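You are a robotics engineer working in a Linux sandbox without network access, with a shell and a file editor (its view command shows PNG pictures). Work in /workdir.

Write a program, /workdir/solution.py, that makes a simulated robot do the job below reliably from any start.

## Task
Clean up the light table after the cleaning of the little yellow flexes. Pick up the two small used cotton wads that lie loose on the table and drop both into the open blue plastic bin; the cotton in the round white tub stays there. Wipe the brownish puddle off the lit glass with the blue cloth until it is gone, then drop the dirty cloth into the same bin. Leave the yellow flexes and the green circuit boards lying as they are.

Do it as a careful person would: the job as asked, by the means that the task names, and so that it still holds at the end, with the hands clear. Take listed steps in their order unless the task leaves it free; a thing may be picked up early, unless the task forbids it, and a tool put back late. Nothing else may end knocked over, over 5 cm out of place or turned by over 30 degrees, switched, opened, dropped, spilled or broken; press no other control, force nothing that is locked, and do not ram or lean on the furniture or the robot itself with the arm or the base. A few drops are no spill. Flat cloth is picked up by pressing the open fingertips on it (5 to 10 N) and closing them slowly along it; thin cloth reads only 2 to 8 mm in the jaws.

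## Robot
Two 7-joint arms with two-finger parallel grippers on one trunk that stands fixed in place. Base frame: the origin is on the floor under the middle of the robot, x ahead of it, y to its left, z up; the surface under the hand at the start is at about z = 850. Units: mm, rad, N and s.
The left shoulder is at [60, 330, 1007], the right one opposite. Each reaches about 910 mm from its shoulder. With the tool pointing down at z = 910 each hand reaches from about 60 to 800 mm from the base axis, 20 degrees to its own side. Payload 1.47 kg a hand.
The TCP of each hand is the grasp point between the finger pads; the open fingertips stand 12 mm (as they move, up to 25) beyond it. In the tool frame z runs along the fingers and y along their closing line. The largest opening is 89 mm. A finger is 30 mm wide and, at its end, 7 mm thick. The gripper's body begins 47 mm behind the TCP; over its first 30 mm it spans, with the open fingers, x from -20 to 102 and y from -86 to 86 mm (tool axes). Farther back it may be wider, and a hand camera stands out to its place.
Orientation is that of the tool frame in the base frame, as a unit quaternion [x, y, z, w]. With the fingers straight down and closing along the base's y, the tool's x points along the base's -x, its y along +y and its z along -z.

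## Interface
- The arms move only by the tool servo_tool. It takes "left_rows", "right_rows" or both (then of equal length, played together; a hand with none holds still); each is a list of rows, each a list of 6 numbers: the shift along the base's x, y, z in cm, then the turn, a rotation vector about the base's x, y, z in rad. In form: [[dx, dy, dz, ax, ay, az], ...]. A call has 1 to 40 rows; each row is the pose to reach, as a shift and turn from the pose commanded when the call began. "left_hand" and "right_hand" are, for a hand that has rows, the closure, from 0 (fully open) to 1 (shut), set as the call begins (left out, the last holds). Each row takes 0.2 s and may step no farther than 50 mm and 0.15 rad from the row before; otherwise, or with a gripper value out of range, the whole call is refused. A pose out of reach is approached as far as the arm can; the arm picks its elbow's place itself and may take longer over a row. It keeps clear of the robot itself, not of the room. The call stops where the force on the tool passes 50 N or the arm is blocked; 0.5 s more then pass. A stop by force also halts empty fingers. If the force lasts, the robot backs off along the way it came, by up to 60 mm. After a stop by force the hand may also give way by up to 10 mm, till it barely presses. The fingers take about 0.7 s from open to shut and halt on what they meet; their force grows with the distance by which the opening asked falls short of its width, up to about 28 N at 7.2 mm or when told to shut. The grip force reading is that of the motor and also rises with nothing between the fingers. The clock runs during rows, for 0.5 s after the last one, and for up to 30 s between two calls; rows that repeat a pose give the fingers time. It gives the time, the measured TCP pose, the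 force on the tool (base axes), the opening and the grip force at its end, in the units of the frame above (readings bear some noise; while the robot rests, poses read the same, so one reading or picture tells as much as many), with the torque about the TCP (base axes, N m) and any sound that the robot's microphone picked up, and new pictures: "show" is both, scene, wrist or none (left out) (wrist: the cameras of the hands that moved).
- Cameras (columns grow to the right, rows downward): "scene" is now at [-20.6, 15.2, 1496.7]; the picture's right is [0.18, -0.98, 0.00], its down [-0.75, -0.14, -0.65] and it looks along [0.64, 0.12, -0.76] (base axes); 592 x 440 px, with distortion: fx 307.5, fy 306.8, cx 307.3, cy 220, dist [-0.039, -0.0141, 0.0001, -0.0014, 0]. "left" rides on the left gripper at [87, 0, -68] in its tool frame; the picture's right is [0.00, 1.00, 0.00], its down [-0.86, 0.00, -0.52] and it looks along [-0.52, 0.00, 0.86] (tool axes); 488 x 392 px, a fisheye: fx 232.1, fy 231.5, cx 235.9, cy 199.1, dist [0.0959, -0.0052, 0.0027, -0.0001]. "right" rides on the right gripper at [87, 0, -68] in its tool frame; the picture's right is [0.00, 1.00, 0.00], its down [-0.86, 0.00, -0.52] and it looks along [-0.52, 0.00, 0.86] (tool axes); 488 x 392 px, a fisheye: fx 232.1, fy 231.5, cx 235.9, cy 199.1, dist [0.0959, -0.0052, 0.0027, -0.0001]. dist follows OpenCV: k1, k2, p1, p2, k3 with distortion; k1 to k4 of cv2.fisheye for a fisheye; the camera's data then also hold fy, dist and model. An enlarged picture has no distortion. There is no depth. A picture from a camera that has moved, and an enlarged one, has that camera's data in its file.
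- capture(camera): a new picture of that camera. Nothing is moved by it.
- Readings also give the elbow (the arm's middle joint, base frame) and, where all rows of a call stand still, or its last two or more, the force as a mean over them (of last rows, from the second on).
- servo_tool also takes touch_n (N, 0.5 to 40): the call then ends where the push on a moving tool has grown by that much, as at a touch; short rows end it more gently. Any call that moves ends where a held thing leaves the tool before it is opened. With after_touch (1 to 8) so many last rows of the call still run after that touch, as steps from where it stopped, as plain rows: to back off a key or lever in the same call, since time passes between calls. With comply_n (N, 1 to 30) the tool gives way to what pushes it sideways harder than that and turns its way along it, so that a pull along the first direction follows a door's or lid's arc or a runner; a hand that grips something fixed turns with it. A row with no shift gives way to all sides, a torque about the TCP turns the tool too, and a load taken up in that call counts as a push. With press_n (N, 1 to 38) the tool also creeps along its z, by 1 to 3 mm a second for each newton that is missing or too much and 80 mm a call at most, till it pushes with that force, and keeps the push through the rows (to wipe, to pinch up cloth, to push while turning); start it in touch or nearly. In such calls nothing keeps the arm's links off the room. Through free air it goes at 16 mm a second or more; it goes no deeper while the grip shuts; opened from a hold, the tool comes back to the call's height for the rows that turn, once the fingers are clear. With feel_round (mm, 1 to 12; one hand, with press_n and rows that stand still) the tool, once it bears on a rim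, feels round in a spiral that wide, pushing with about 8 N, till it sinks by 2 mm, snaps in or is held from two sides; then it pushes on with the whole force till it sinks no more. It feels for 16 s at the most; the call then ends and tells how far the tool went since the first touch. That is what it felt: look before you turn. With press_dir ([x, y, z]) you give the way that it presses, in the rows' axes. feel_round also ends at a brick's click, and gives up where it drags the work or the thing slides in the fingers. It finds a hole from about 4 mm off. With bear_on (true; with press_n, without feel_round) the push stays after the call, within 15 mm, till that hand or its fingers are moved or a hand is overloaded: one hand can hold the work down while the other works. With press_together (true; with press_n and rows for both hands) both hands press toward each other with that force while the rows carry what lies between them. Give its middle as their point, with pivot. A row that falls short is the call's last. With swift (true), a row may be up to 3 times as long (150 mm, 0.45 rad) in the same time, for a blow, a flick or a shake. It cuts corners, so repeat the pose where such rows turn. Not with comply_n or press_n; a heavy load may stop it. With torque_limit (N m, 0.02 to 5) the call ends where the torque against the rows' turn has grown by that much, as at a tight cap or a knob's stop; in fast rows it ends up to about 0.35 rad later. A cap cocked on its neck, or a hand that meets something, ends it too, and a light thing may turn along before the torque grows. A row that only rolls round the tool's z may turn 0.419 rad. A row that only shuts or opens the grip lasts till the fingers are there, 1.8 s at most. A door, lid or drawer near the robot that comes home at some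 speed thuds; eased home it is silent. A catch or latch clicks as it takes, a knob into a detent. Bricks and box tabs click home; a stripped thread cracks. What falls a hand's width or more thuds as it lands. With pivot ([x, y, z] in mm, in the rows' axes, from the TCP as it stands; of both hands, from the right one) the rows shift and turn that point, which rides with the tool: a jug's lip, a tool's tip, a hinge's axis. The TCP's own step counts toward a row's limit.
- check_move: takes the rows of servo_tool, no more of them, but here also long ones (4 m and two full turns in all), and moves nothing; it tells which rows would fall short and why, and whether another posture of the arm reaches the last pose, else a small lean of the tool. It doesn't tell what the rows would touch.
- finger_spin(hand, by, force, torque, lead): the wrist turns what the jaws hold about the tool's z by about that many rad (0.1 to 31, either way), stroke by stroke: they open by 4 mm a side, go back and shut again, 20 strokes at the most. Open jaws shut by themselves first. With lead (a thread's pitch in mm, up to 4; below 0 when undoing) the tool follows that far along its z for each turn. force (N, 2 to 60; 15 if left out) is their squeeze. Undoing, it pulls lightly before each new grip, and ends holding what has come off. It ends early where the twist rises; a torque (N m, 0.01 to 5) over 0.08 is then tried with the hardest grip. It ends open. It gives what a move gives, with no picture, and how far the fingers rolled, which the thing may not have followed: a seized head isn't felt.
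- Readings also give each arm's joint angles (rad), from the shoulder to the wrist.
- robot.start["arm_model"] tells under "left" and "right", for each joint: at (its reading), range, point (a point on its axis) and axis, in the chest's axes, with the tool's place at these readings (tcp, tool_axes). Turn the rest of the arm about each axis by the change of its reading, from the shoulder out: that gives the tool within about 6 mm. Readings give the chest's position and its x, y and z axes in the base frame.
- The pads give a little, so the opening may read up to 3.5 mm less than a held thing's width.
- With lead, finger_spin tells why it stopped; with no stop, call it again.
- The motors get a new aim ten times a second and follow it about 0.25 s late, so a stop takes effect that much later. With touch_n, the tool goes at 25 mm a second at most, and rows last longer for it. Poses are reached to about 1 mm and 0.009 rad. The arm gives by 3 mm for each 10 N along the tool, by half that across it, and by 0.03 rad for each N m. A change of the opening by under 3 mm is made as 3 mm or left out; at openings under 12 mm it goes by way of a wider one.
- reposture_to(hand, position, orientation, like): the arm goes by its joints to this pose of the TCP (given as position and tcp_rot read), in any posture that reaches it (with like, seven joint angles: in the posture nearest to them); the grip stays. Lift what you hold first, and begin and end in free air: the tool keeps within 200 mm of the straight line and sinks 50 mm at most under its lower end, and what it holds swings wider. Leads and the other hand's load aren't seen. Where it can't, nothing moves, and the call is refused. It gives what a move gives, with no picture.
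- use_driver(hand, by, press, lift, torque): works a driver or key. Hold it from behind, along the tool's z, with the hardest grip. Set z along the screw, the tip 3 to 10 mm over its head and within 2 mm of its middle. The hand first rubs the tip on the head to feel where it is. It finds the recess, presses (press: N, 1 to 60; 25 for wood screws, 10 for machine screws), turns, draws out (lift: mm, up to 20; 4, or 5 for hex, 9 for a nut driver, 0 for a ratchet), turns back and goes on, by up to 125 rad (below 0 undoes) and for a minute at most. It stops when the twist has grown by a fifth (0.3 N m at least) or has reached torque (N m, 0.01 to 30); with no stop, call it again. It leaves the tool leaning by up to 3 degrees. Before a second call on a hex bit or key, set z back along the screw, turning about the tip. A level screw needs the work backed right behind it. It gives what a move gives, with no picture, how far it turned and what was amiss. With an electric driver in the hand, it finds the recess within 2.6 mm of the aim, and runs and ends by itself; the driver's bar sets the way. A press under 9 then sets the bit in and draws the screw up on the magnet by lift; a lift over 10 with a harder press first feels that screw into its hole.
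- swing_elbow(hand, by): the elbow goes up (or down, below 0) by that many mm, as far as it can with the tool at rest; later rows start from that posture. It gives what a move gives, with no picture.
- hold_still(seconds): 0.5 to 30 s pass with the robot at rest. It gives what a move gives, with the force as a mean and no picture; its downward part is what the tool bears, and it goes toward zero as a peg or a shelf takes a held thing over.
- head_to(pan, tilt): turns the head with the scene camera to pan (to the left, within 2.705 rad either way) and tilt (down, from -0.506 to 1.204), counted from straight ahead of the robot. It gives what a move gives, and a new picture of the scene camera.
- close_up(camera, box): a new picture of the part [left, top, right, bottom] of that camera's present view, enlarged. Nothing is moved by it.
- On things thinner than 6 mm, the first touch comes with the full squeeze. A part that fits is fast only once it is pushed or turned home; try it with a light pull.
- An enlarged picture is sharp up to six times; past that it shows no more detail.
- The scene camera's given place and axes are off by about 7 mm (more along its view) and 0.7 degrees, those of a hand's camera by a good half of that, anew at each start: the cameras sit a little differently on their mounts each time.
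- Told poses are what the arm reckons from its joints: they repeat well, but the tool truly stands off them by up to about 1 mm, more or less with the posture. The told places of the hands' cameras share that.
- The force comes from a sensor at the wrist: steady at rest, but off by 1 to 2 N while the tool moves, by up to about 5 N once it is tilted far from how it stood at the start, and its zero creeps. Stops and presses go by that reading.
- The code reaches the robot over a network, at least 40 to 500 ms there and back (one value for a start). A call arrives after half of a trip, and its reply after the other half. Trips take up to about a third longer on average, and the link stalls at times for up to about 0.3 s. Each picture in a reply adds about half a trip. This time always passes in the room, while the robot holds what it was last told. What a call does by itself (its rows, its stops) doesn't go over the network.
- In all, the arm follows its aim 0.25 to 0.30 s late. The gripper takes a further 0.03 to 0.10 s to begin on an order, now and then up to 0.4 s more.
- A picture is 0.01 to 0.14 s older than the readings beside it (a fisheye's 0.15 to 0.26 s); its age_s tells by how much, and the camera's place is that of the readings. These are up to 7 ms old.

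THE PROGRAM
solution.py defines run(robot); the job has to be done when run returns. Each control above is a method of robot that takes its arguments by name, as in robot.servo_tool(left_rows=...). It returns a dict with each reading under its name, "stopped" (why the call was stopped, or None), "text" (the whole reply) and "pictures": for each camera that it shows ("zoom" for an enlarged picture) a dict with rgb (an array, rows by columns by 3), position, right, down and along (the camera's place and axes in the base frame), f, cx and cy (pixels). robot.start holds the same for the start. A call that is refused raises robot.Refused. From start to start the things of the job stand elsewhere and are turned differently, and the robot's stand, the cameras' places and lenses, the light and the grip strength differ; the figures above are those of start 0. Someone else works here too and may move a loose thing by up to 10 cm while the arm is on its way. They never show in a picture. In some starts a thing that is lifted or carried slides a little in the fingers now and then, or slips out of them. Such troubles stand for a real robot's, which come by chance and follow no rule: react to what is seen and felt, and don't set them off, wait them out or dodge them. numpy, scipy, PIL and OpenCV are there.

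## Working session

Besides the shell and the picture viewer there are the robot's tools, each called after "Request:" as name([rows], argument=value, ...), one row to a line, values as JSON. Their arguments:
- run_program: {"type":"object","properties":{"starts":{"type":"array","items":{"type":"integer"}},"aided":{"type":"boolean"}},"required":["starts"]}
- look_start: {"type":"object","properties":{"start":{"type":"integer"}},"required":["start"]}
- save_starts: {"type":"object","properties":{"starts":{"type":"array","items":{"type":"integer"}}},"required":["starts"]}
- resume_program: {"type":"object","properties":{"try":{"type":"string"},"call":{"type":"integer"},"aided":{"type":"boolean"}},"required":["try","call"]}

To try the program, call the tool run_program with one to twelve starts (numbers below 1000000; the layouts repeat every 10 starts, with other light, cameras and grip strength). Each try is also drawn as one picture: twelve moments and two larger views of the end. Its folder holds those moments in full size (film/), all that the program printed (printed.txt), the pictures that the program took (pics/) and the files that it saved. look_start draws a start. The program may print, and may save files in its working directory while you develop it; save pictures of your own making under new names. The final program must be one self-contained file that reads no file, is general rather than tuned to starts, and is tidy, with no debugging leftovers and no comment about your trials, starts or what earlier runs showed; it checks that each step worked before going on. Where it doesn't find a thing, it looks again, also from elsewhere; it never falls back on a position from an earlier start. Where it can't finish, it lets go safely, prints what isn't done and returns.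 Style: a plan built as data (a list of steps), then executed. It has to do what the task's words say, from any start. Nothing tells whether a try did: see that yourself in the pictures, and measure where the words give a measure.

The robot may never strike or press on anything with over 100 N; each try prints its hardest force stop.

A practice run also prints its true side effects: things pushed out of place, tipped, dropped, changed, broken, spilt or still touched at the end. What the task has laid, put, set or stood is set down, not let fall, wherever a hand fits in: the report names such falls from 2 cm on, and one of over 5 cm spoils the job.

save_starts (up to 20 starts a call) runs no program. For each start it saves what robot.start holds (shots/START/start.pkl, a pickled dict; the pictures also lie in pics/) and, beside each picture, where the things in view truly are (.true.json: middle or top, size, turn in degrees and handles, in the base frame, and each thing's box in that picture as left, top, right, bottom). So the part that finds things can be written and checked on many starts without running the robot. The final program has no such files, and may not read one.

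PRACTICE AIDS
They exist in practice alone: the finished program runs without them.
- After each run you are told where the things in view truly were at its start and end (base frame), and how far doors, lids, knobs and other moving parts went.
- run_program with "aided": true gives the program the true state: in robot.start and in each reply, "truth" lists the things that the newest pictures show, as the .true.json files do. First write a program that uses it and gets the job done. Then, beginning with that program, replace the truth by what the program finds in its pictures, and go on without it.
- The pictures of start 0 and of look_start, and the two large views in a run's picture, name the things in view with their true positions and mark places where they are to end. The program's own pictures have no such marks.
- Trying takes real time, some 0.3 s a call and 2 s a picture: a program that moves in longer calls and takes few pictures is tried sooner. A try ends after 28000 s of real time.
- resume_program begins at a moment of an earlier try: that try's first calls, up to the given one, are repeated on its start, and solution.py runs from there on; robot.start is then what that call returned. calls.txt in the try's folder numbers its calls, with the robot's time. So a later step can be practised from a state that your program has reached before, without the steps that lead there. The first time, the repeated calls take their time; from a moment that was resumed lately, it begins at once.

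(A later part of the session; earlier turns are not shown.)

```bash
cd /workdir && cat src/30_wads.py src/40_bin.py src/50_glass.py
```

```text
# ---------------------------------------------------------------- finding the wads

Wad = namedtuple("Wad", "middle points contrast width length fill")
RING = 19.0                     # a circle this far from a wad's middle lies wholly on its background


def stands_out(patch, background, lit):
    """How unlike a grey patch its background is: lit, much darker, or coloured. From 1 on it counts.

    Cotton in the white tub has none of these round it.
    """
    light, red, blue = np.moveaxis(background - patch, -1, 0)
    return np.maximum.reduce([lit * light / 0.14, -light / 0.55, -blue / 0.18, -red / 0.25])


def find_wads(view):
    """The loose cotton wads in a top view, the clearest first."""
    kernel = disc(4.5 / view.cell).astype(np.float32)
    inner = cv2.filter2D(view.tones, -1, kernel / kernel.sum())
    lit = view.lit()
    angles = np.arange(16) * math.pi / 8
    ring = np.rint(RING / view.cell * np.c_[np.cos(angles), np.sin(angles)]).astype(int)
    contrast = np.partition([stands_out(inner, np.roll(view.tones, -step, (0, 1)), np.roll(lit, -step, (0, 1)))
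                             for step in ring], 1, axis=0)[1]
    light, red, blue = np.moveaxis(inner, -1, 0)
    grey = (light > math.log(42)) & (np.abs(red + 0.03) < 0.17) & (blue > -0.02) & (blue < 0.48)
    whole = ~grown(np.pad(~view.seen, 1, constant_values=True), RING / view.cell + 3)[1:-1, 1:-1]
    wads = []
    for core in blobs((contrast > 1) & grey & whole, 8 / view.cell ** 2):
        centre = ndimage.maximum_position(ndimage.distance_transform_edt(core))
        wad = cut_out(view, centre, inner[centre], ring, lit, contrast[centre])
        if (wad and 11 <= wad.width <= 30 and 17 <= wad.length <= min(38, 2.7 * wad.width)
                and 0.55 < wad.fill < 0.84 and not has_stalk(view, wad, lit)
                and all(np.linalg.norm(wad.middle - other.middle) > 12 for other in wads)):
            wads.append(wad)
    return sorted(wads, key=lambda wad: -wad.contrast)


def cut_out(view, centre, colour, ring, lit, contrast):
    """Part a grey patch from its background and measure it."""
    reach = np.abs(ring).max() + 2
    window = tuple(slice(c - reach, c + reach + 1) for c in centre)
    near = view.tones[window]
    on_ring = tuple((ring + reach).T)
    backgrounds = near[on_ring][stands_out(colour, near[on_ring], lit[window][on_ring]) > 1]
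    like_patch = np.linalg.norm(near - colour, axis=-1)
    like_background = np.linalg.norm(near[:, :, None] - backgrounds, axis=-1).min(axis=-1)
    labels, _ = ndimage.label(opened(ndimage.binary_fill_holes(like_patch < like_background), 2.5 / view.cell))
    if not labels[reach, reach]:
        return None
    mask = labels == labels[reach, reach]
    points = view.xy[window][mask]
    width, length = np.sort(cv2.minAreaRect(points.astype(np.float32))[1]) + view.cell
    return Wad(points.mean(axis=0), points, float(contrast), width, length,
               len(points) * view.cell ** 2 / (width * length))


def has_stalk(view, patch, lit):
    """Whether a thin stick leads away from a patch, which makes it the head of a swab."""
    light = view.tones[..., 0]
    thin = cv2.morphologyEx(light, cv2.MORPH_BLACKHAT, disc(4 / view.cell)) > 0.25
    thin &= grown(lit, 5 / view.cell)
    for angle in np.arange(0, 2 * math.pi, 0.05):
        along = patch.middle + np.arange(20, 45)[:, None] * [math.cos(angle), math.sin(angle)]
        if view.sample(thin, along).mean() > 0.85:
            return True
    return False


# ---------------------------------------------------------------- finding the bin and the cloth

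def bin_blue(tone):
    _, red, blue = np.moveaxis(tone, -1, 0)
    return (blue > 0.5) & (blue - red > 0.75) & (blue + 0.56 * red > 0.33)


def cloth_blue(tone):
    light, red, blue = np.moveaxis(tone, -1, 0)
    return (light > 3.5) & (blue > 0.34) & (red < -0.26) & (blue - red > 0.64) & ~bin_blue(tone)


class Bin:
    """The bin's place on the table; its heading points along it, out of its low end."""

    def __init__(self, x, y, heading):
        self.middle, self.heading = np.array([x, y]), heading
        self.axes = np.array([[math.cos(heading), math.sin(heading)], [-math.sin(heading), math.cos(heading)]])

    def local(self, xy):
        return (np.asarray(xy)[..., :2] - self.middle) @ self.axes.T

    def world(self, local):
        return np.asarray(local) @ self.axes + self.middle

    def is_near(self, other, distance):
        """Whether another place is that near, a turn counted at 100 mm from the middle."""
        return np.linalg.norm(other.middle - self.middle) + 100 * abs(math.sin(other.heading - self.heading)) < distance

    def holds(self, xy, margin=0.0):
        return (np.abs(self.local(xy)) < np.array([BIN_LENGTH, BIN_WIDTH]) / 2 + margin).all(axis=-1)

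    def distance(self, points):
        """Distance of points from the bin's walls."""
        beyond = np.abs(self.local(points)) - np.array([BIN_LENGTH, BIN_WIDTH]) / 2
        level = np.linalg.norm(np.maximum(beyond, 0), axis=-1) + np.maximum(-beyond.max(axis=-1) - BIN_WALL, 0)
        return np.hypot(level, np.maximum(points[..., 2] - RIM, 0))

    def hides(self, eye, points):
        """Which points the bin hides from an eye."""
        sight = points + np.linspace(0, 1, 60).reshape((-1,) + (1,) * points.ndim) * (eye - points)
        return (self.holds(sight, 5) & (sight[..., 2] < RIM)).any(axis=0)

    def faces(self):
        """Outlines of the four walls."""
        corners = self.world(np.array([[1, 1], [-1, 1], [-1, -1], [1, -1]]) * [BIN_LENGTH / 2, BIN_WIDTH / 2])
        share = np.linspace(0, 1, 7)[:-1, None]
        loops = [at_height(corners, TABLE)]
        for k, top in enumerate([RIM, RIM, RIM, TABLE + BIN_LIP]):
            a, b = corners[k], corners[(k + 1) % 4]
            loops.append(np.array([[*a, TABLE], [*b, TABLE], [*b, top], [*a, top]]))
        loops = np.array(loops)
        edges = loops[:, :, None] + share * (np.roll(loops, -1, axis=1) - loops)[:, :, None]
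        return edges.reshape(len(loops), -1, 3)


def point_at(pic, u, v, z):
    """Where the ray through a pixel meets a height."""
    def miss(xy):
        column, row = project(pic, at_height(xy, z))
        return (column - u) ** 2 + (row - v) ** 2
    ahead = pic["position"] + pic["along"] * (z - pic["position"][2]) / pic["along"][2]
    simplex = ahead[:2] + np.array([[0, 0], [60, 0], [0, 60]])
    return minimize(miss, ahead[:2], method="Nelder-Mead", options={"initial_simplex": simplex}).x


class BinFit:
    """The bin's outline laid over the deep blue of a picture.

    A place is x, y, heading, and how much farther off the camera is than it is said to be.
    Where a cloth hangs from the camera's hand, that part of the picture is left out.
    """

    def __init__(self, pic, cloth_hangs=False):
        self.pic = pic
        tone = cv2.GaussianBlur(tones(pic["rgb"]), (0, 0), 1.2)
        v, u = np.indices(tone.shape[:2])
        veiled = cloth_hangs & (v > pic["cy"] - 0.47 * pic["f"]) & (np.abs(u - pic["cx"]) < 0.6 * pic["f"])
        clear = in_the_clear(pic, u, v) & ~veiled
        parts = blobs(opened(bin_blue(tone) & clear, 2), 1200)
        self.blue = bin_blue(tone) & clear & (grown(parts[0], 25) if parts else False)
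        self.worth = np.where(self.blue, 1.0, -1.0 * (clear & ~opened(cloth_blue(tone), 2))).astype(np.float32)

    def misfit(self, place):
        """From -1 for a perfect fit upward."""
        toward = np.r_[place[:2], RIM] - self.pic["position"]
        outline = Bin(*place[:3]).faces() + place[3] * toward / np.linalg.norm(toward)
        drawn = np.zeros(self.worth.shape, np.uint8)
        for u, v in zip(*project(self.pic, outline)):
            if (u > -900).sum() > 2:
                cv2.fillPoly(drawn, [np.rint(np.c_[u, v][u > -900] * 16).astype(np.int32)], 1, shift=4)
        return 3e-5 * place[3] ** 2 - float(self.worth[drawn > 0].sum()) / max(self.blue.sum(), 1)

    def refine(self, place, stride):
        simplex = np.vstack([place, place + np.diag([stride, stride, stride / 100, 5])])
        return minimize(self.misfit, place, method="Nelder-Mead",
                        options={"initial_simplex": simplex, "xatol": 0.2, "fatol": 2e-4})


def find_bin(pic):
    """The bin in a picture that shows all of it, or None."""
    fit = BinFit(pic)
    if not fit.blue.any():
        return None
    row, column = ndimage.center_of_mass(fit.blue)
    middle = point_at(pic, column, row, TABLE + BIN_HEIGHT / 2)
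    guesses = sorted((np.r_[middle, heading, 0] for heading in np.arange(16) * math.pi / 8), key=fit.misfit)[:4]
    best = min((fit.refine(guess, 20) for guess in guesses), key=lambda result: result.fun)
    best = min((fit.refine(best.x + [0, 0, turn, 0], 6) for turn in (0, math.pi)), key=lambda result: result.fun)
    return Bin(*best.x[:3]) if best.fun < -0.7 else None


def refit_bin(pic, bin_, cloth_hangs):
    """The bin in a picture of a part of it, sought near its known place; or None."""
    fit, place = BinFit(pic, cloth_hangs), np.r_[bin_.middle, bin_.heading, 0]
    best = fit.refine(fit.refine(place, 16).x, 6)
    if best.fun > -0.7:
        return None
    return bin_ if fit.misfit(place) < best.fun + 0.05 else Bin(*best.x[:3])


def find_cloth(view, least=2000):
    """The places that the cloth covers in a top view, or None."""
    mask = cv2.morphologyEx((cloth_blue(view.tones) & view.seen).astype(np.uint8), cv2.MORPH_CLOSE, disc(2))
    parts = blobs(opened(mask, 6 / view.cell), least / view.cell ** 2)
    return view.xy[ndimage.binary_fill_holes(parts[0])] if parts else None


def wads_on_floor(view, floor):
    """How many wads lie on the bin's floor: small patches that are redder and greyer than all round them."""
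    light, red, blue = np.moveaxis(view.tones, -1, 0)
    redder, greyer = (cv2.morphologyEx(layer, cv2.MORPH_TOPHAT, disc(19))
                      for layer in (light + (2 * red - blue) / 3, red - blue))
    patches = blobs(opened(floor & (redder > 0.4) & (greyer > 0.3) & (blue - red < 0.8), 3), 100)
    return sum(1 + (patch.sum() * view.cell ** 2 > 540) for patch in patches)


def cloth_on_floor(view, floor):
    """Whether the cloth lies on the bin's floor, whose blue is much deeper."""
    _, red, blue = np.moveaxis(view.tones, -1, 0)
    depth = blue - red
    paler = floor & (depth < np.percentile(depth[floor], 75) - 0.2)
    return opened(paler, 3).sum() * view.cell ** 2 > 3000


# ---------------------------------------------------------------- finding the puddle and what lies about

def find_liquid(view):
    """Where brownish liquid tints the lit glass: it is darker and less blue than the glass round it."""
    light, red, blue = np.moveaxis(view.tones, -1, 0)
    lit = view.lit()
    if lit.sum() * view.cell ** 2 < 4000:
        return np.zeros_like(lit)
    glass = lit & (light >= np.percentile(light[lit], 35))
    dimmer = np.median(light[glass]) - light
    warm = blue - red < max(np.median((blue - red)[glass]) - 0.11, 0.17)
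    tinted = view.seen & (dimmer > 0.12) & (dimmer < 0.6) & warm & (blue > -0.12) & (red > -0.12)
    return opened(tinted, 2.5 / view.cell)


def find_specks(view):
    """Where small, faint rests of liquid are darker and warmer than the lit glass just beside them."""
    light, red, blue = np.moveaxis(view.tones, -1, 0)
    darker, warmer = (cv2.morphologyEx(layer, cv2.MORPH_BLACKHAT, disc(6 / view.cell)) for layer in (light, blue - red))
    return (darker + warmer > 0.08) & (warmer > 0.02) & ~grown(~view.lit(), 4 / view.cell)


def find_things(view):
    """Where flexes, boards and other things lie, in a view of the glass from above."""
    _, red, blue = np.moveaxis(view.tones, -1, 0)
    lit = view.lit()
    on_glass = ndimage.binary_closing(np.pad(lit, 40, mode="edge"), disc(6), int(round(3 / view.cell)))
    on_glass = on_glass[40:-40, 40:-40] & ~lit
    yellow_or_green = (blue < -0.45) | ((red < -0.3) & (blue < 0.15))
    return opened(view.seen & (on_glass | yellow_or_green) & ~bin_blue(view.tones) & ~find_liquid(view),
                  1 / view.cell)
```

```bash
cd /workdir && cat src/60_geometry.py src/65_planning.py src/70_body.py
```

```text
# ---------------------------------------------------------------- the hand's shape and reach
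# A pose is [x, y, z, yaw, lean x, lean y]: the TCP's place, the hand's turn about the vertical,
# and the way and the angle by which the fingers point off straight down.

SIDE = {"left": 1, "right": -1}
OTHER = {"left": "right", "right": "left"}
DOWN = Rotation.from_quat([0, 1, 0, 0])
CAMERA = np.array([87.0, 0.0, -68.0])       # in the tool frame
FULL_OPENING = 89.0
ARM_STRETCH = 636.0                         # from shoulder to wrist, with a little in reserve
WRIST_BEHIND, WRIST_ASIDE = 247.0, 76.0     # the wrist's offset from the TCP
ALOFT = RIM + 30                            # a travelling hand keeps all of itself and its load above this


def pose_at(xy, z, yaw, lean=(0, 0)):
    return np.array([xy[0], xy[1], z, yaw, lean[0], lean[1]], float)


def attitude(pose):
    return Rotation.from_rotvec([pose[5], -pose[4], 0]) * Rotation.from_rotvec([0, 0, pose[3]]) * DOWN


def lean_of(direction):
    level = np.hypot(*direction[:2])
    return direction[:2] / max(level, 1e-9) * math.atan2(level, -direction[2])


def unit(angle):
    return np.array([math.cos(angle), math.sin(angle)])


def shoulder(hand):
    return np.array([60.0, 330.0 * SIDE[hand], 1007.0])


def twist(hand, xy, yaw):
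    """The angle of the arm's last joint for a yaw at a place, with the elbow up."""
    x, y = np.asarray(xy)[:2] - shoulder(hand)[:2]
    return SIDE[hand] * (yaw - math.atan2(y, x)) - math.pi


def wrist_strain(hand, xy, yaw):
    """A cost that reaches 1 where the last joint can turn no farther."""
    return (twist(hand, xy, yaw) / 2.95) ** 4


def yaws_for(hand, xy, step=math.pi / 12, phase=0.0):
    """The yaws, a step apart, that the wrist can take at a place."""
    count = int(3 * math.pi / step)
    yaws = phase % step + step * np.arange(-count, count + 1)
    return [yaw for yaw in yaws if wrist_strain(hand, xy, yaw) <= 1]


def in_reach(hand, pose):
    axis = attitude(pose).apply([0, 0, 1])
    flange = pose[:3] - WRIST_BEHIND * axis - shoulder(hand)
    along = flange @ axis
    return math.hypot(along, np.linalg.norm(flange - along * axis) - WRIST_ASIDE) <= ARM_STRETCH


def leaned_to_reach(hand, pose, most=1.05):
    """The pose with the least outward lean added that brings it into reach, or None."""
    outward = pose[:2] - shoulder(hand)[:2]
    for extra in np.arange(0, most + 1e-6, 0.035):
        leaned = pose + np.r_[0, 0, 0, 0, extra * outward / np.linalg.norm(outward)]
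        if in_reach(hand, leaned):
            return leaned
    return None


def tip_length(opening):
    """How far the fingertips stand beyond the TCP."""
    return float(np.interp(opening, [0, 22, 45, 67, 89], [24.8, 25.5, 23.8, 19.7, 12.4]))


@functools.lru_cache(maxsize=None)
def hand_shape(opening):
    """Points on the outside of the hand in the tool frame; the fingertips' corners come first."""
    tip, finger, knuckle = tip_length(opening), opening / 2 + 8, 49 + 0.41 * opening
    points = [[x, y, tip] for x, y in product((-16, 16), (-finger, finger))]
    parts = [(tip - 9, tip - 45, (-16, 16), finger + 7),        # from z, to z, span in x, half width in y
             (tip - 45, tip - 57, (-14, 14), finger + 17),
             (tip - 57, tip - 95, (-10, 10), knuckle + 4),
             (-45, -80, (-28, 28), 52),                         # the body
             (-80, -110, (-32, 32), 52),
             (-110, -190, (-39, 39), 54),
             (-190, -250, (-56, 56), 56),
             (-80, -128, (-59, -30), 18),                       # the block on its back
             (-110, -135, (30, 48), 7),                         # the camera and its stalk
             (-99, -125, (48, 64), 7),
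             (-88, -115, (64, 80), 7),
             (-62, -102, (72, 111), 16)]
    for front, back, (x0, x1), half in parts:
        xs, ys = np.linspace(x0, x1, 2 + int((x1 - x0) / 14)), np.linspace(-half, half, 2 + int(half / 7))
        rim = [(x, y) for x, y in product(xs, ys) if x in (x0, x1) or abs(y) == half]
        points += [[x, y, z] for z in np.linspace(front, back, 2 + int((front - back) / 16)) for x, y in rim]
    return np.array(points)


def hand_points(pose, opening):
    return pose[:3] + attitude(pose).apply(hand_shape(round(opening)))


def on_table(xy, yaw, lean, opening):
    """The pose in which the fingertips, with their middle over xy, just touch the table."""
    pose = pose_at(xy, 0, yaw, lean)
    tips = attitude(pose).apply(hand_shape(round(opening))[:4])
    pose[:2] -= tips[:, :2].mean(axis=0)
    pose[2] = TABLE - tips[:, 2].min()
    return pose


def backed_off(pose, distance):
    return pose - np.r_[attitude(pose).apply([0, 0, distance]), 0, 0, 0]


def aloft(hand, xy, yaw, hang=0.0):
    """A pose in reach over a place, with the hand and what hangs from it above the bin; or None."""
    z = ALOFT + max(hang, 26)
    for _ in range(6):
        pose = leaned_to_reach(hand, pose_at(xy, z, yaw))
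        if pose is None:
            return None
        short = ALOFT - hand_points(pose, 45)[:, 2].min()
        if short < 1:
            return pose
        z += short + 2
    return None


def looking(eye, target, yaw, ahead):
    """The pose that puts the hand's camera at an eye point, the target that angle ahead of the fingers' way."""
    pose = pose_at(eye, eye[2], yaw, lean_of(target - eye) - ahead * unit(yaw))
    pose[:3] -= attitude(pose).apply(CAMERA)
    return pose


def between(poses, step, turn=0.13):
    """The poses along straight lines through the given ones, no farther apart than a step and a turn."""
    path = []
    for a, b in zip(poses, poses[1:]):
        angle = abs(b[3] - a[3]) + np.linalg.norm(b[4:] - a[4:])
        count = max(1, math.ceil(np.linalg.norm(b[:3] - a[:3]) / step), math.ceil(angle / turn))
        path += [a + (b - a) * k / count for k in range(1, count + 1)]
    return path


# ---------------------------------------------------------------- choosing poses

class Setback(Exception):
    """Something did not go as planned; the step may be tried again."""


Grasp = namedtuple("Grasp", "hover near touch opening")
Load = namedtuple("Load", "name hand grasp hang half_length")   # it hangs so far down and so far along the tool's x
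LEANS = [np.zeros(2)] + [angle * unit(k * math.pi / 6) for angle in (0.12, 0.22, 0.33, 0.45) for k in range(12)]
TIP_LEANS = np.array(list(product(np.arange(-8, 9) * 0.055, (0, -0.1, 0.1))))    # along and across the fingers' width
RELEASE = 45.0                  # the opening with which a load is let go
BIN_GAP = 6.0                   # the least room that is left between the hand and the bin


def bin_room(bin_, poses, opening):
    return min(bin_.distance(hand_points(pose, opening)).min() for pose in poses)


def crowding(room, enough):
    """A cost that grows from 0 to 1 as the room shrinks from enough to nothing, and on beyond that."""
    return max(0.0, 1 - room / enough) ** 2


def room_round(things, xy, yaw, half_length, half_width):
    """Distance of the nearest thing from a rectangle under the hand; negative inside it."""
    if not len(things):
        return 1e3
    offsets = things - xy
    beyond = np.abs(np.c_[offsets @ unit(yaw), offsets @ unit(yaw + math.pi / 2)]) - [half_length, half_width]
    return float((np.linalg.norm(np.maximum(beyond, 0), axis=1) + np.minimum(beyond.max(axis=1), 0)).min())


def best_grasp(hand, bin_, options, aim):
    """Of the options (cost, place, yaw, opening), leaned as needed, the best that clears the bin on its way.

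    A lean costs the more, the higher it lifts the fingertips off the table at the place aimed at.
    """
    along, across = TIP_LEANS.T
    costs = np.array([cost + 2 * np.hypot(along, across)
                      + (16 * abs(along) + (aim - xy) @ unit(yaw) * along + (opening / 2 + 8) * abs(across)) ** 2 / 6
                      for cost, xy, yaw, opening in options])
    best, best_cost = None, math.inf
    for k, m in zip(*np.unravel_index(np.argsort(costs, axis=None), costs.shape)):
        if costs[k, m] >= min(best_cost, 25):
            break
        _, xy, yaw, opening = options[k]
        touch = on_table(xy, yaw, along[m] * unit(yaw) + across[m] * unit(yaw + math.pi / 2), opening)
        near = backed_off(touch, 24)
        room = bin_room(bin_, [touch], opening)
        if room < BIN_GAP or costs[k, m] + 4 * crowding(room, 30) >= best_cost or not in_reach(hand, near):
            continue
        for hover in ways_down(hand, bin_, near):
            on_the_way = min(room, bin_room(bin_, between([hover, near], 10), opening))
            cost = costs[k, m] + 4 * crowding(on_the_way, 30)
            if on_the_way >= BIN_GAP and cost < best_cost:
                best, best_cost = Grasp(hover, near, touch, opening), cost
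    if best is None:
        raise Setback("there is no room for the hand there")
    return best


def ways_down(hand, bin_, near):
    """Poses above the bin from which to come down: along the fingers, from beside the bin, or straight."""
    behind = backed_off(near, (ALOFT - hand_points(near, 45)[:, 2].min()) / math.cos(np.linalg.norm(near[4:])))
    poses = [behind] + [aloft(hand, near[:2] + aside, near[3]) for aside in (away_from(bin_, near[:2]), 0)]
    return [pose for pose in poses if pose is not None and in_reach(hand, pose)]


def away_from(bin_, xy):
    """A shift off the bin's wall for a place that is close to it."""
    half = np.array([BIN_LENGTH, BIN_WIDTH]) / 2
    outward = xy - bin_.world(np.clip(bin_.local(xy), -half, half))
    gap = np.linalg.norm(outward)
    return outward / max(gap, 1e-6) * np.clip(70 - gap, 0, 40)


def plan_wad_grasp(hand, bin_, wad, things):
    """Fingers on both sides of the wad, as far as can be from the things beside it."""
    options = []
    for yaw in yaws_for(hand, wad.middle, phase=bin_.heading):
        along, across = unit(yaw), unit(yaw + math.pi / 2)
        spread = (wad.points - wad.middle) @ across
        middle = wad.middle + across * (spread.max() + spread.min()) / 2
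        for shift, slack in product((0, -3, 3, -6, 6, -9, 9), (9, 5)):
            xy, opening = middle + shift * along, np.ptp(spread) + 2 * slack
            room = room_round(things, xy, yaw, 16, opening / 2 + 8)
            cost = (6 * crowding(room, 10) + 0.012 * shift ** 2 + 0.1 * (9 - slack) + 0.01 * opening
                    + wrist_strain(hand, xy, yaw))
            options.append((cost, xy, yaw, opening))
    return best_grasp(hand, bin_, options, wad.middle)


def plan_cloth_grasp(hand, bin_, cloth, things):
    """A pinch in the cloth's middle, across its narrowest way where there is room for that."""
    middle = cloth[np.argmin(np.linalg.norm(cloth - cloth.mean(axis=0), axis=1))]
    edge = math.radians(cv2.minAreaRect(cloth.astype(np.float32))[2])
    options = []
    for yaw in yaws_for(hand, middle, phase=edge):
        breadth = np.ptp(cloth @ unit(yaw + math.pi / 2))
        for shift, opening in product([(0, 0), (12, 0), (-12, 0), (0, 12), (0, -12)], (FULL_OPENING, 70, 45)):
            xy = middle + shift
            room = room_round(things, xy, yaw, 16, opening / 2 + 8)
            cost = (0.016 * breadth + 0.04 * np.linalg.norm(shift) + 0.03 * (FULL_OPENING - opening)
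                    + 6 * crowding(room, 10) + wrist_strain(hand, xy, yaw))
            options.append((cost, xy, yaw, opening))
    return best_grasp(hand, bin_, options, middle)


def plan_drop(hand, bin_, yaw_now, load, spots):
    """The poses over the bin and as deep in it as the hand fits; a long load lies along the bin.

    The spots are distances from the bin's middle toward its low end, the most wanted first.
    """
    best, best_cost = None, math.inf
    step = math.pi if load.half_length else math.pi / 2
    for (rank, spot), skew in product(enumerate(spots), (0, -0.25, 0.25)):
        xy = bin_.world([spot, 0])
        for yaw in yaws_for(hand, xy, step, bin_.heading + skew):
            hover = aloft(hand, xy, yaw, load.hang)
            for tip_z in np.arange(RIM - 65, ALOFT, 10) if hover is not None else ():
                pose = leaned_to_reach(hand, pose_at(xy, tip_z + 25, yaw))
                if pose is None:
                    continue
                pose[:2] -= attitude(pose).apply([0, 0, 25])[:2]
                cost = (tip_z / 50 + 2 * rank + 3 * abs(skew) + 3 * np.linalg.norm(pose[4:])
                        + 0.25 * abs(yaw - yaw_now) + wrist_strain(hand, xy, yaw))
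                if cost < best_cost and bin_room(bin_, between([hover, pose], 20), RELEASE) >= 16:
                    best, best_cost = (hover, pose), cost
    if best is None:
        raise Setback("the bin is out of reach")
    return best


def plan_wipe(hand, bin_, load, liquid, things):
    """Lanes across the liquid, broadside on, that keep the hand off the bin and the cloth off the things."""
    middle = liquid.mean(axis=0)
    best, best_cost = None, math.inf
    for yaw, (inset, overrun) in product(yaws_for(hand, middle), [(15, 5), (22, -5), (30, -15), (45, -25)]):
        axes = np.array([unit(yaw), unit(yaw + math.pi / 2)])
        local = (liquid - middle) @ axes.T
        centre = (local.min(axis=0) + local.max(axis=0)) / 2
        half = np.maximum(np.ptp(local, axis=0) / 2 + [-inset, overrun], [0, 15])
        lanes = np.linspace(-half[0], half[0], 1 + math.ceil(2 * half[0] / 22))
        stops = np.array([[lane, end * half[1]] for lane in lanes for end in (-1, 1)])
        for shift in [np.zeros(2)] + [12 * unit(k * math.pi / 2) for k in range(4)]:
            places = middle + shift + (centre + stops) @ axes
            missed = (np.abs(local - centre - shift @ axes.T) > half + [25, 10]).any(axis=1).mean()
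            room = room_round(things, places.mean(axis=0), yaw, half[0] + load.half_length, half[1] + 50)
            rough = 5 * missed + 6 * crowding(room, 20) + wrist_strain(hand, middle, yaw)
            for lean in LEANS:
                cost = rough + 6 * np.linalg.norm(lean)
                if cost >= best_cost:
                    break
                poses = [on_table(xy, yaw, lean, 7) for xy in places]
                room = bin_room(bin_, [poses[k] for k in (0, 1, -2, -1)], 7)
                cost += 4 * crowding(room, 45)
                if (room >= 2 * BIN_GAP and cost < best_cost
                        and all(in_reach(hand, backed_off(pose, 30)) for pose in poses)):
                    best, best_cost = poses, cost
    if best is None:
        raise Setback("there is no room to wipe")
    return best


def plan_glass_view(hand, bin_, middle):
    """A slanting look from the robot's side: only so does the lamp shine behind the front of the glass."""
    spots = at_height([middle + step for step in product(range(-45, 46, 15), repeat=2) if np.hypot(*step) < 50], TABLE)
    best, best_cost = None, math.inf
    for slant, aside, height in product((0.9, 0.75, 0.6, 0.45, 0.3), range(-360, 361, 90), (270, 330)):
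        eye = np.r_[middle + [-slant * height, aside], TABLE + height]
        rough = 12 * bin_.hides(eye, spots).mean() + 8 * (0.9 - slant) + abs(aside) / 500 + height / 500
        for yaw in yaws_for(hand, eye, math.pi / 6) if rough < best_cost else ():
            pose = looking(eye, at_height(middle, TABLE), yaw, 0.3)
            lean = np.linalg.norm(pose[4:])
            cost = rough + lean + max(0, -SIDE[hand] * pose[1]) / 100 + wrist_strain(hand, pose, yaw) / 2
            if (cost < best_cost and lean < 0.9 and in_reach(hand, pose)
                    and hand_points(pose, FULL_OPENING)[:, 2].min() > ALOFT):
                best, best_cost = pose, cost
    if best is None:
        raise Setback("the glass cannot be seen from anywhere")
    return best


def plan_top_view(hand, xy, height, yaw_now, before=0.0, unlike=None):
    """A look down on a place, if wanted with a yaw that is unlike a given one by a quarter turn or more."""
    best, best_cost = None, math.inf
    for yaw in yaws_for(hand, xy):
        pose = leaned_to_reach(hand, pose_at(xy + (CAMERA[0] - before) * unit(yaw), TABLE + height + CAMERA[2], yaw))
        if pose is None or (unlike is not None and math.cos(yaw - unlike) > 0.05):
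            continue
        strain = wrist_strain(hand, pose, yaw)
        cost = 8 * np.linalg.norm(pose[4:]) + 0.3 * abs(yaw - yaw_now) + strain
        if cost < best_cost and strain <= 1 and hand_points(pose, 45)[:, 2].min() > ALOFT - 5:
            best, best_cost = pose, cost
    if best is None:
        raise Setback("that place is out of reach")
    return best


# ---------------------------------------------------------------- moving and looking

class Body:
    """The robot's controls in terms of poses, with its latest readings."""

    def __init__(self, robot):
        self.robot = robot
        self.readings = dict(robot.start)
        self.camera_shift = {hand: np.zeros(3) for hand in SIDE}    # of each hand's camera, in the tool frame
        self.parked = set()
        self.empty_grip = {}                                        # each hand's opening and force, shut on nothing

    def call(self, control, **arguments):
        try:
            reply = getattr(self.robot, control)(**arguments)
        except self.robot.Refused as refusal:
            raise Setback(f"{control} was refused: {refusal}") from refusal
        self.readings.update(reply)
        return reply

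    def rotation(self, hand):
        return Rotation.from_quat(self.readings[hand + "_tcp_rot"])

    def joint(self, hand, number):
        return self.readings[hand + "_joint angles"][number - 1]

    def opening(self, hand):
        return self.readings[hand + "_grip_width"]

    def squeeze(self, hand):
        return self.readings[hand + "_finger_force"]

    def holds_something(self, hand):
        """Whether the shut fingers read wider or harder than they do with nothing between them."""
        opening, squeeze = self.empty_grip[hand]
        return self.opening(hand) > opening + 1.0 or self.squeeze(hand) > 1.1 * squeeze

    def pose(self, hand):
        position, rotation = self.readings[hand + "_position"], self.rotation(hand)
        lean = lean_of(rotation.apply([0, 0, 1]))
        yaw = (Rotation.from_rotvec([-lean[1], lean[0], 0]) * rotation * DOWN.inv()).as_rotvec()[2]
        yaw += SIDE[hand] * 2 * math.pi * round((self.joint(hand, 7) - twist(hand, position, yaw)) / (2 * math.pi))
        return pose_at(position, position[2], yaw, lean)

    def rows(self, hand, path):
        origin, back = self.pose(hand)[:3], self.rotation(hand).inv()
        return [np.r_[(pose[:3] - origin) / 10, (attitude(pose) * back).as_rotvec()].tolist() for pose in path]

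    def legs(self, hand, poses, step):
        """The way through the poses, cut into pieces that fit one call each."""
        path = between([self.pose(hand)] + list(poses), step)
        count = math.ceil(len(path) / 38) if abs(path[-1][3] - path[0][3]) < 2.8 else math.ceil(len(path) / 20)
        return [list(leg) + [leg[-1]] for leg in np.array_split(path, count)]

    def move(self, hand, poses, step=40.0, opening=None, **options):
        """Go straight through the poses; gives why the arm stopped early, or None."""
        self.parked.discard(hand)
        if opening is not None:
            options[hand + "_hand"] = closure(opening)
        for leg in self.legs(hand, poses, step):
            stopped = self.call("servo_tool", **{hand + "_rows": self.rows(hand, leg)}, **options)["stopped"]
            if stopped:
                return stopped
        return None

    def grip(self, hand, opening, rows=3, **options):
        self.call("servo_tool", **{hand + "_rows": [[0.0] * 6] * rows, hand + "_hand": closure(opening)}, **options)

    def miss(self, hand, pose):
        """How far the hand is from a pose, a turn counted at 100 mm from the TCP."""
        angle = (attitude(pose) * self.rotation(hand).inv()).magnitude()
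        return np.linalg.norm(self.pose(hand)[:3] - pose[:3]) + 100 * angle

    def travel(self, hand, pose, step=40.0, opening=None):
        """Go to a pose in the free air above the bin, with the other hand out of the way."""
        self.park(OTHER[hand])
        self.fly(hand, pose, step, opening)

    def fly(self, hand, pose, step=40.0, opening=None, within=10):
        for _ in range(3):
            stopped = self.move(hand, [pose], step, opening)
            self.raise_elbow(hand)
            if self.miss(hand, pose) < within:
                return
        raise Setback(f"the {hand} arm does not get there ({stopped})")

    def raise_elbow(self, hand):
        """A high elbow stays off the bin and keeps the shoulder's joints far from their stops."""
        if abs(math.sin(self.joint(hand, 3))) > 0.3:
            self.call("swing_elbow", hand=hand, by=200)

    def is_wound_up(self, hand):
        return abs(self.joint(hand, 3)) > 1.7

    def rise(self, hand, hang=0.0):
        """Back out along the fingers and go up, till the hand and its load are above the bin."""
        pose = self.pose(hand)
        if min(hand_points(pose, self.opening(hand))[:, 2].min(), pose[2] - hang) < ALOFT - 10:
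            out = backed_off(pose, 25)
            top = aloft(hand, out[:2], pose[3], hang)
            upright = pose_at(out, max(out[2], ALOFT + max(hang, 26)), pose[3], pose[4:])
            self.move(hand, [out, upright if top is None or in_reach(hand, upright) else top], 20)

    def park(self, hand, opening=None):
        if hand in self.parked:
            return
        rest = pose_at([290, 450 * SIDE[hand]], 1190, 2.0 * SIDE[hand])
        self.rise(hand)
        self.fly(hand, rest, 45, opening, within=100)
        if self.is_wound_up(hand):
            with contextlib.suppress(Setback):
                self.call("reposture_to", hand=hand, position=rest[:3].tolist(),
                          orientation=attitude(rest).as_quat().tolist(), like=[-0.5, -0.65, 0, 1.9, 0, 1.8, -1.6])
        self.parked.add(hand)

    def make_ready(self, hand):
        """Park a hand and feel its empty grip."""
        self.park(hand, opening=0)
        self.grip(hand, 0)
        self.empty_grip[hand] = self.opening(hand), self.squeeze(hand)

    def lower(self, hand, pose):
        """Go down gently, and stop at anything that is in the way."""
        stopped = self.move(hand, [pose], 10, touch_n=7)
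        if self.miss(hand, pose) > 8:
            raise Setback(f"the {hand} hand met something on its way down ({stopped})")

    def touch_down(self, hand, pose, give):
        """Feel for the table, on which the fingers stand in that pose; it may be met up to `give` higher."""
        for _ in range(2):
            stopped = self.move(hand, [backed_off(pose, -8)], 2, touch_n=2.5)
            if self.pose(hand)[2] - pose[2] < give and stopped:
                return
        raise Setback("the fingers did not meet the table where it should be")

    def let_go(self, hand):
        """Open by steps. Cotton may cling to a pad: shutting the fingers once more tells of that and frees it."""
        for _ in range(4):
            for opening in (14, 28, RELEASE):
                self.grip(hand, opening, rows=2)
            self.grip(hand, 0, rows=5)
            if not self.holds_something(hand):
                break
        self.grip(hand, RELEASE)

    def picture(self, camera):
        return self.corrected(camera, self.call("capture", camera=camera)["pictures"][camera])

    def close_up(self, camera, points):
        """An enlarged picture of the part of a camera's view that shows these points."""
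        whole = self.lens(camera)
        u, v = project(whole, points)
        rows, columns = whole["rgb"].shape[:2]
        u, v = u[u > -900], v[u > -900]
        if len(u) < 2:
            raise Setback("the place is not in the camera's view")
        box = np.clip([u.min(), v.min(), u.max(), v.max()], 0, [columns, rows] * 2).round().astype(int)
        if min(box[2:] - box[:2]) < 20:
            raise Setback("the place is not in the camera's view")
        return self.corrected(camera, self.call("close_up", camera=camera, box=box.tolist())["pictures"]["zoom"])

    def lens(self, camera):
        """A camera's data for where it is now, without taking a picture."""
        if camera == "scene":
            return self.head_picture
        start = self.robot.start
        pic = dict(start["pictures"][camera])
        turn = self.rotation(camera) * Rotation.from_quat(start[camera + "_tcp_rot"]).inv()
        pic.update({axis: turn.apply(pic[axis]) for axis in ("right", "down", "along")})
        pic["position"] = self.pose(camera)[:3] + self.rotation(camera).apply(CAMERA)
        return pic

    def corrected(self, camera, pic):
        if camera == "scene":
            return pic
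        return dict(pic, position=pic["position"] + self.rotation(camera).apply(self.camera_shift[camera]))

    def turn_head(self, pan, tilt):
        self.head_picture = self.call("head_to", pan=pan, tilt=tilt)["pictures"]["scene"]
        return self.head_picture


def closure(opening):
    return float(np.clip(1 - opening / FULL_OPENING, 0, 1))


def square(xy, half, z=TABLE):
    return at_height(np.asarray(xy) + np.asarray(half) * np.array(list(product((-1, 0, 1), repeat=2))), z)
```

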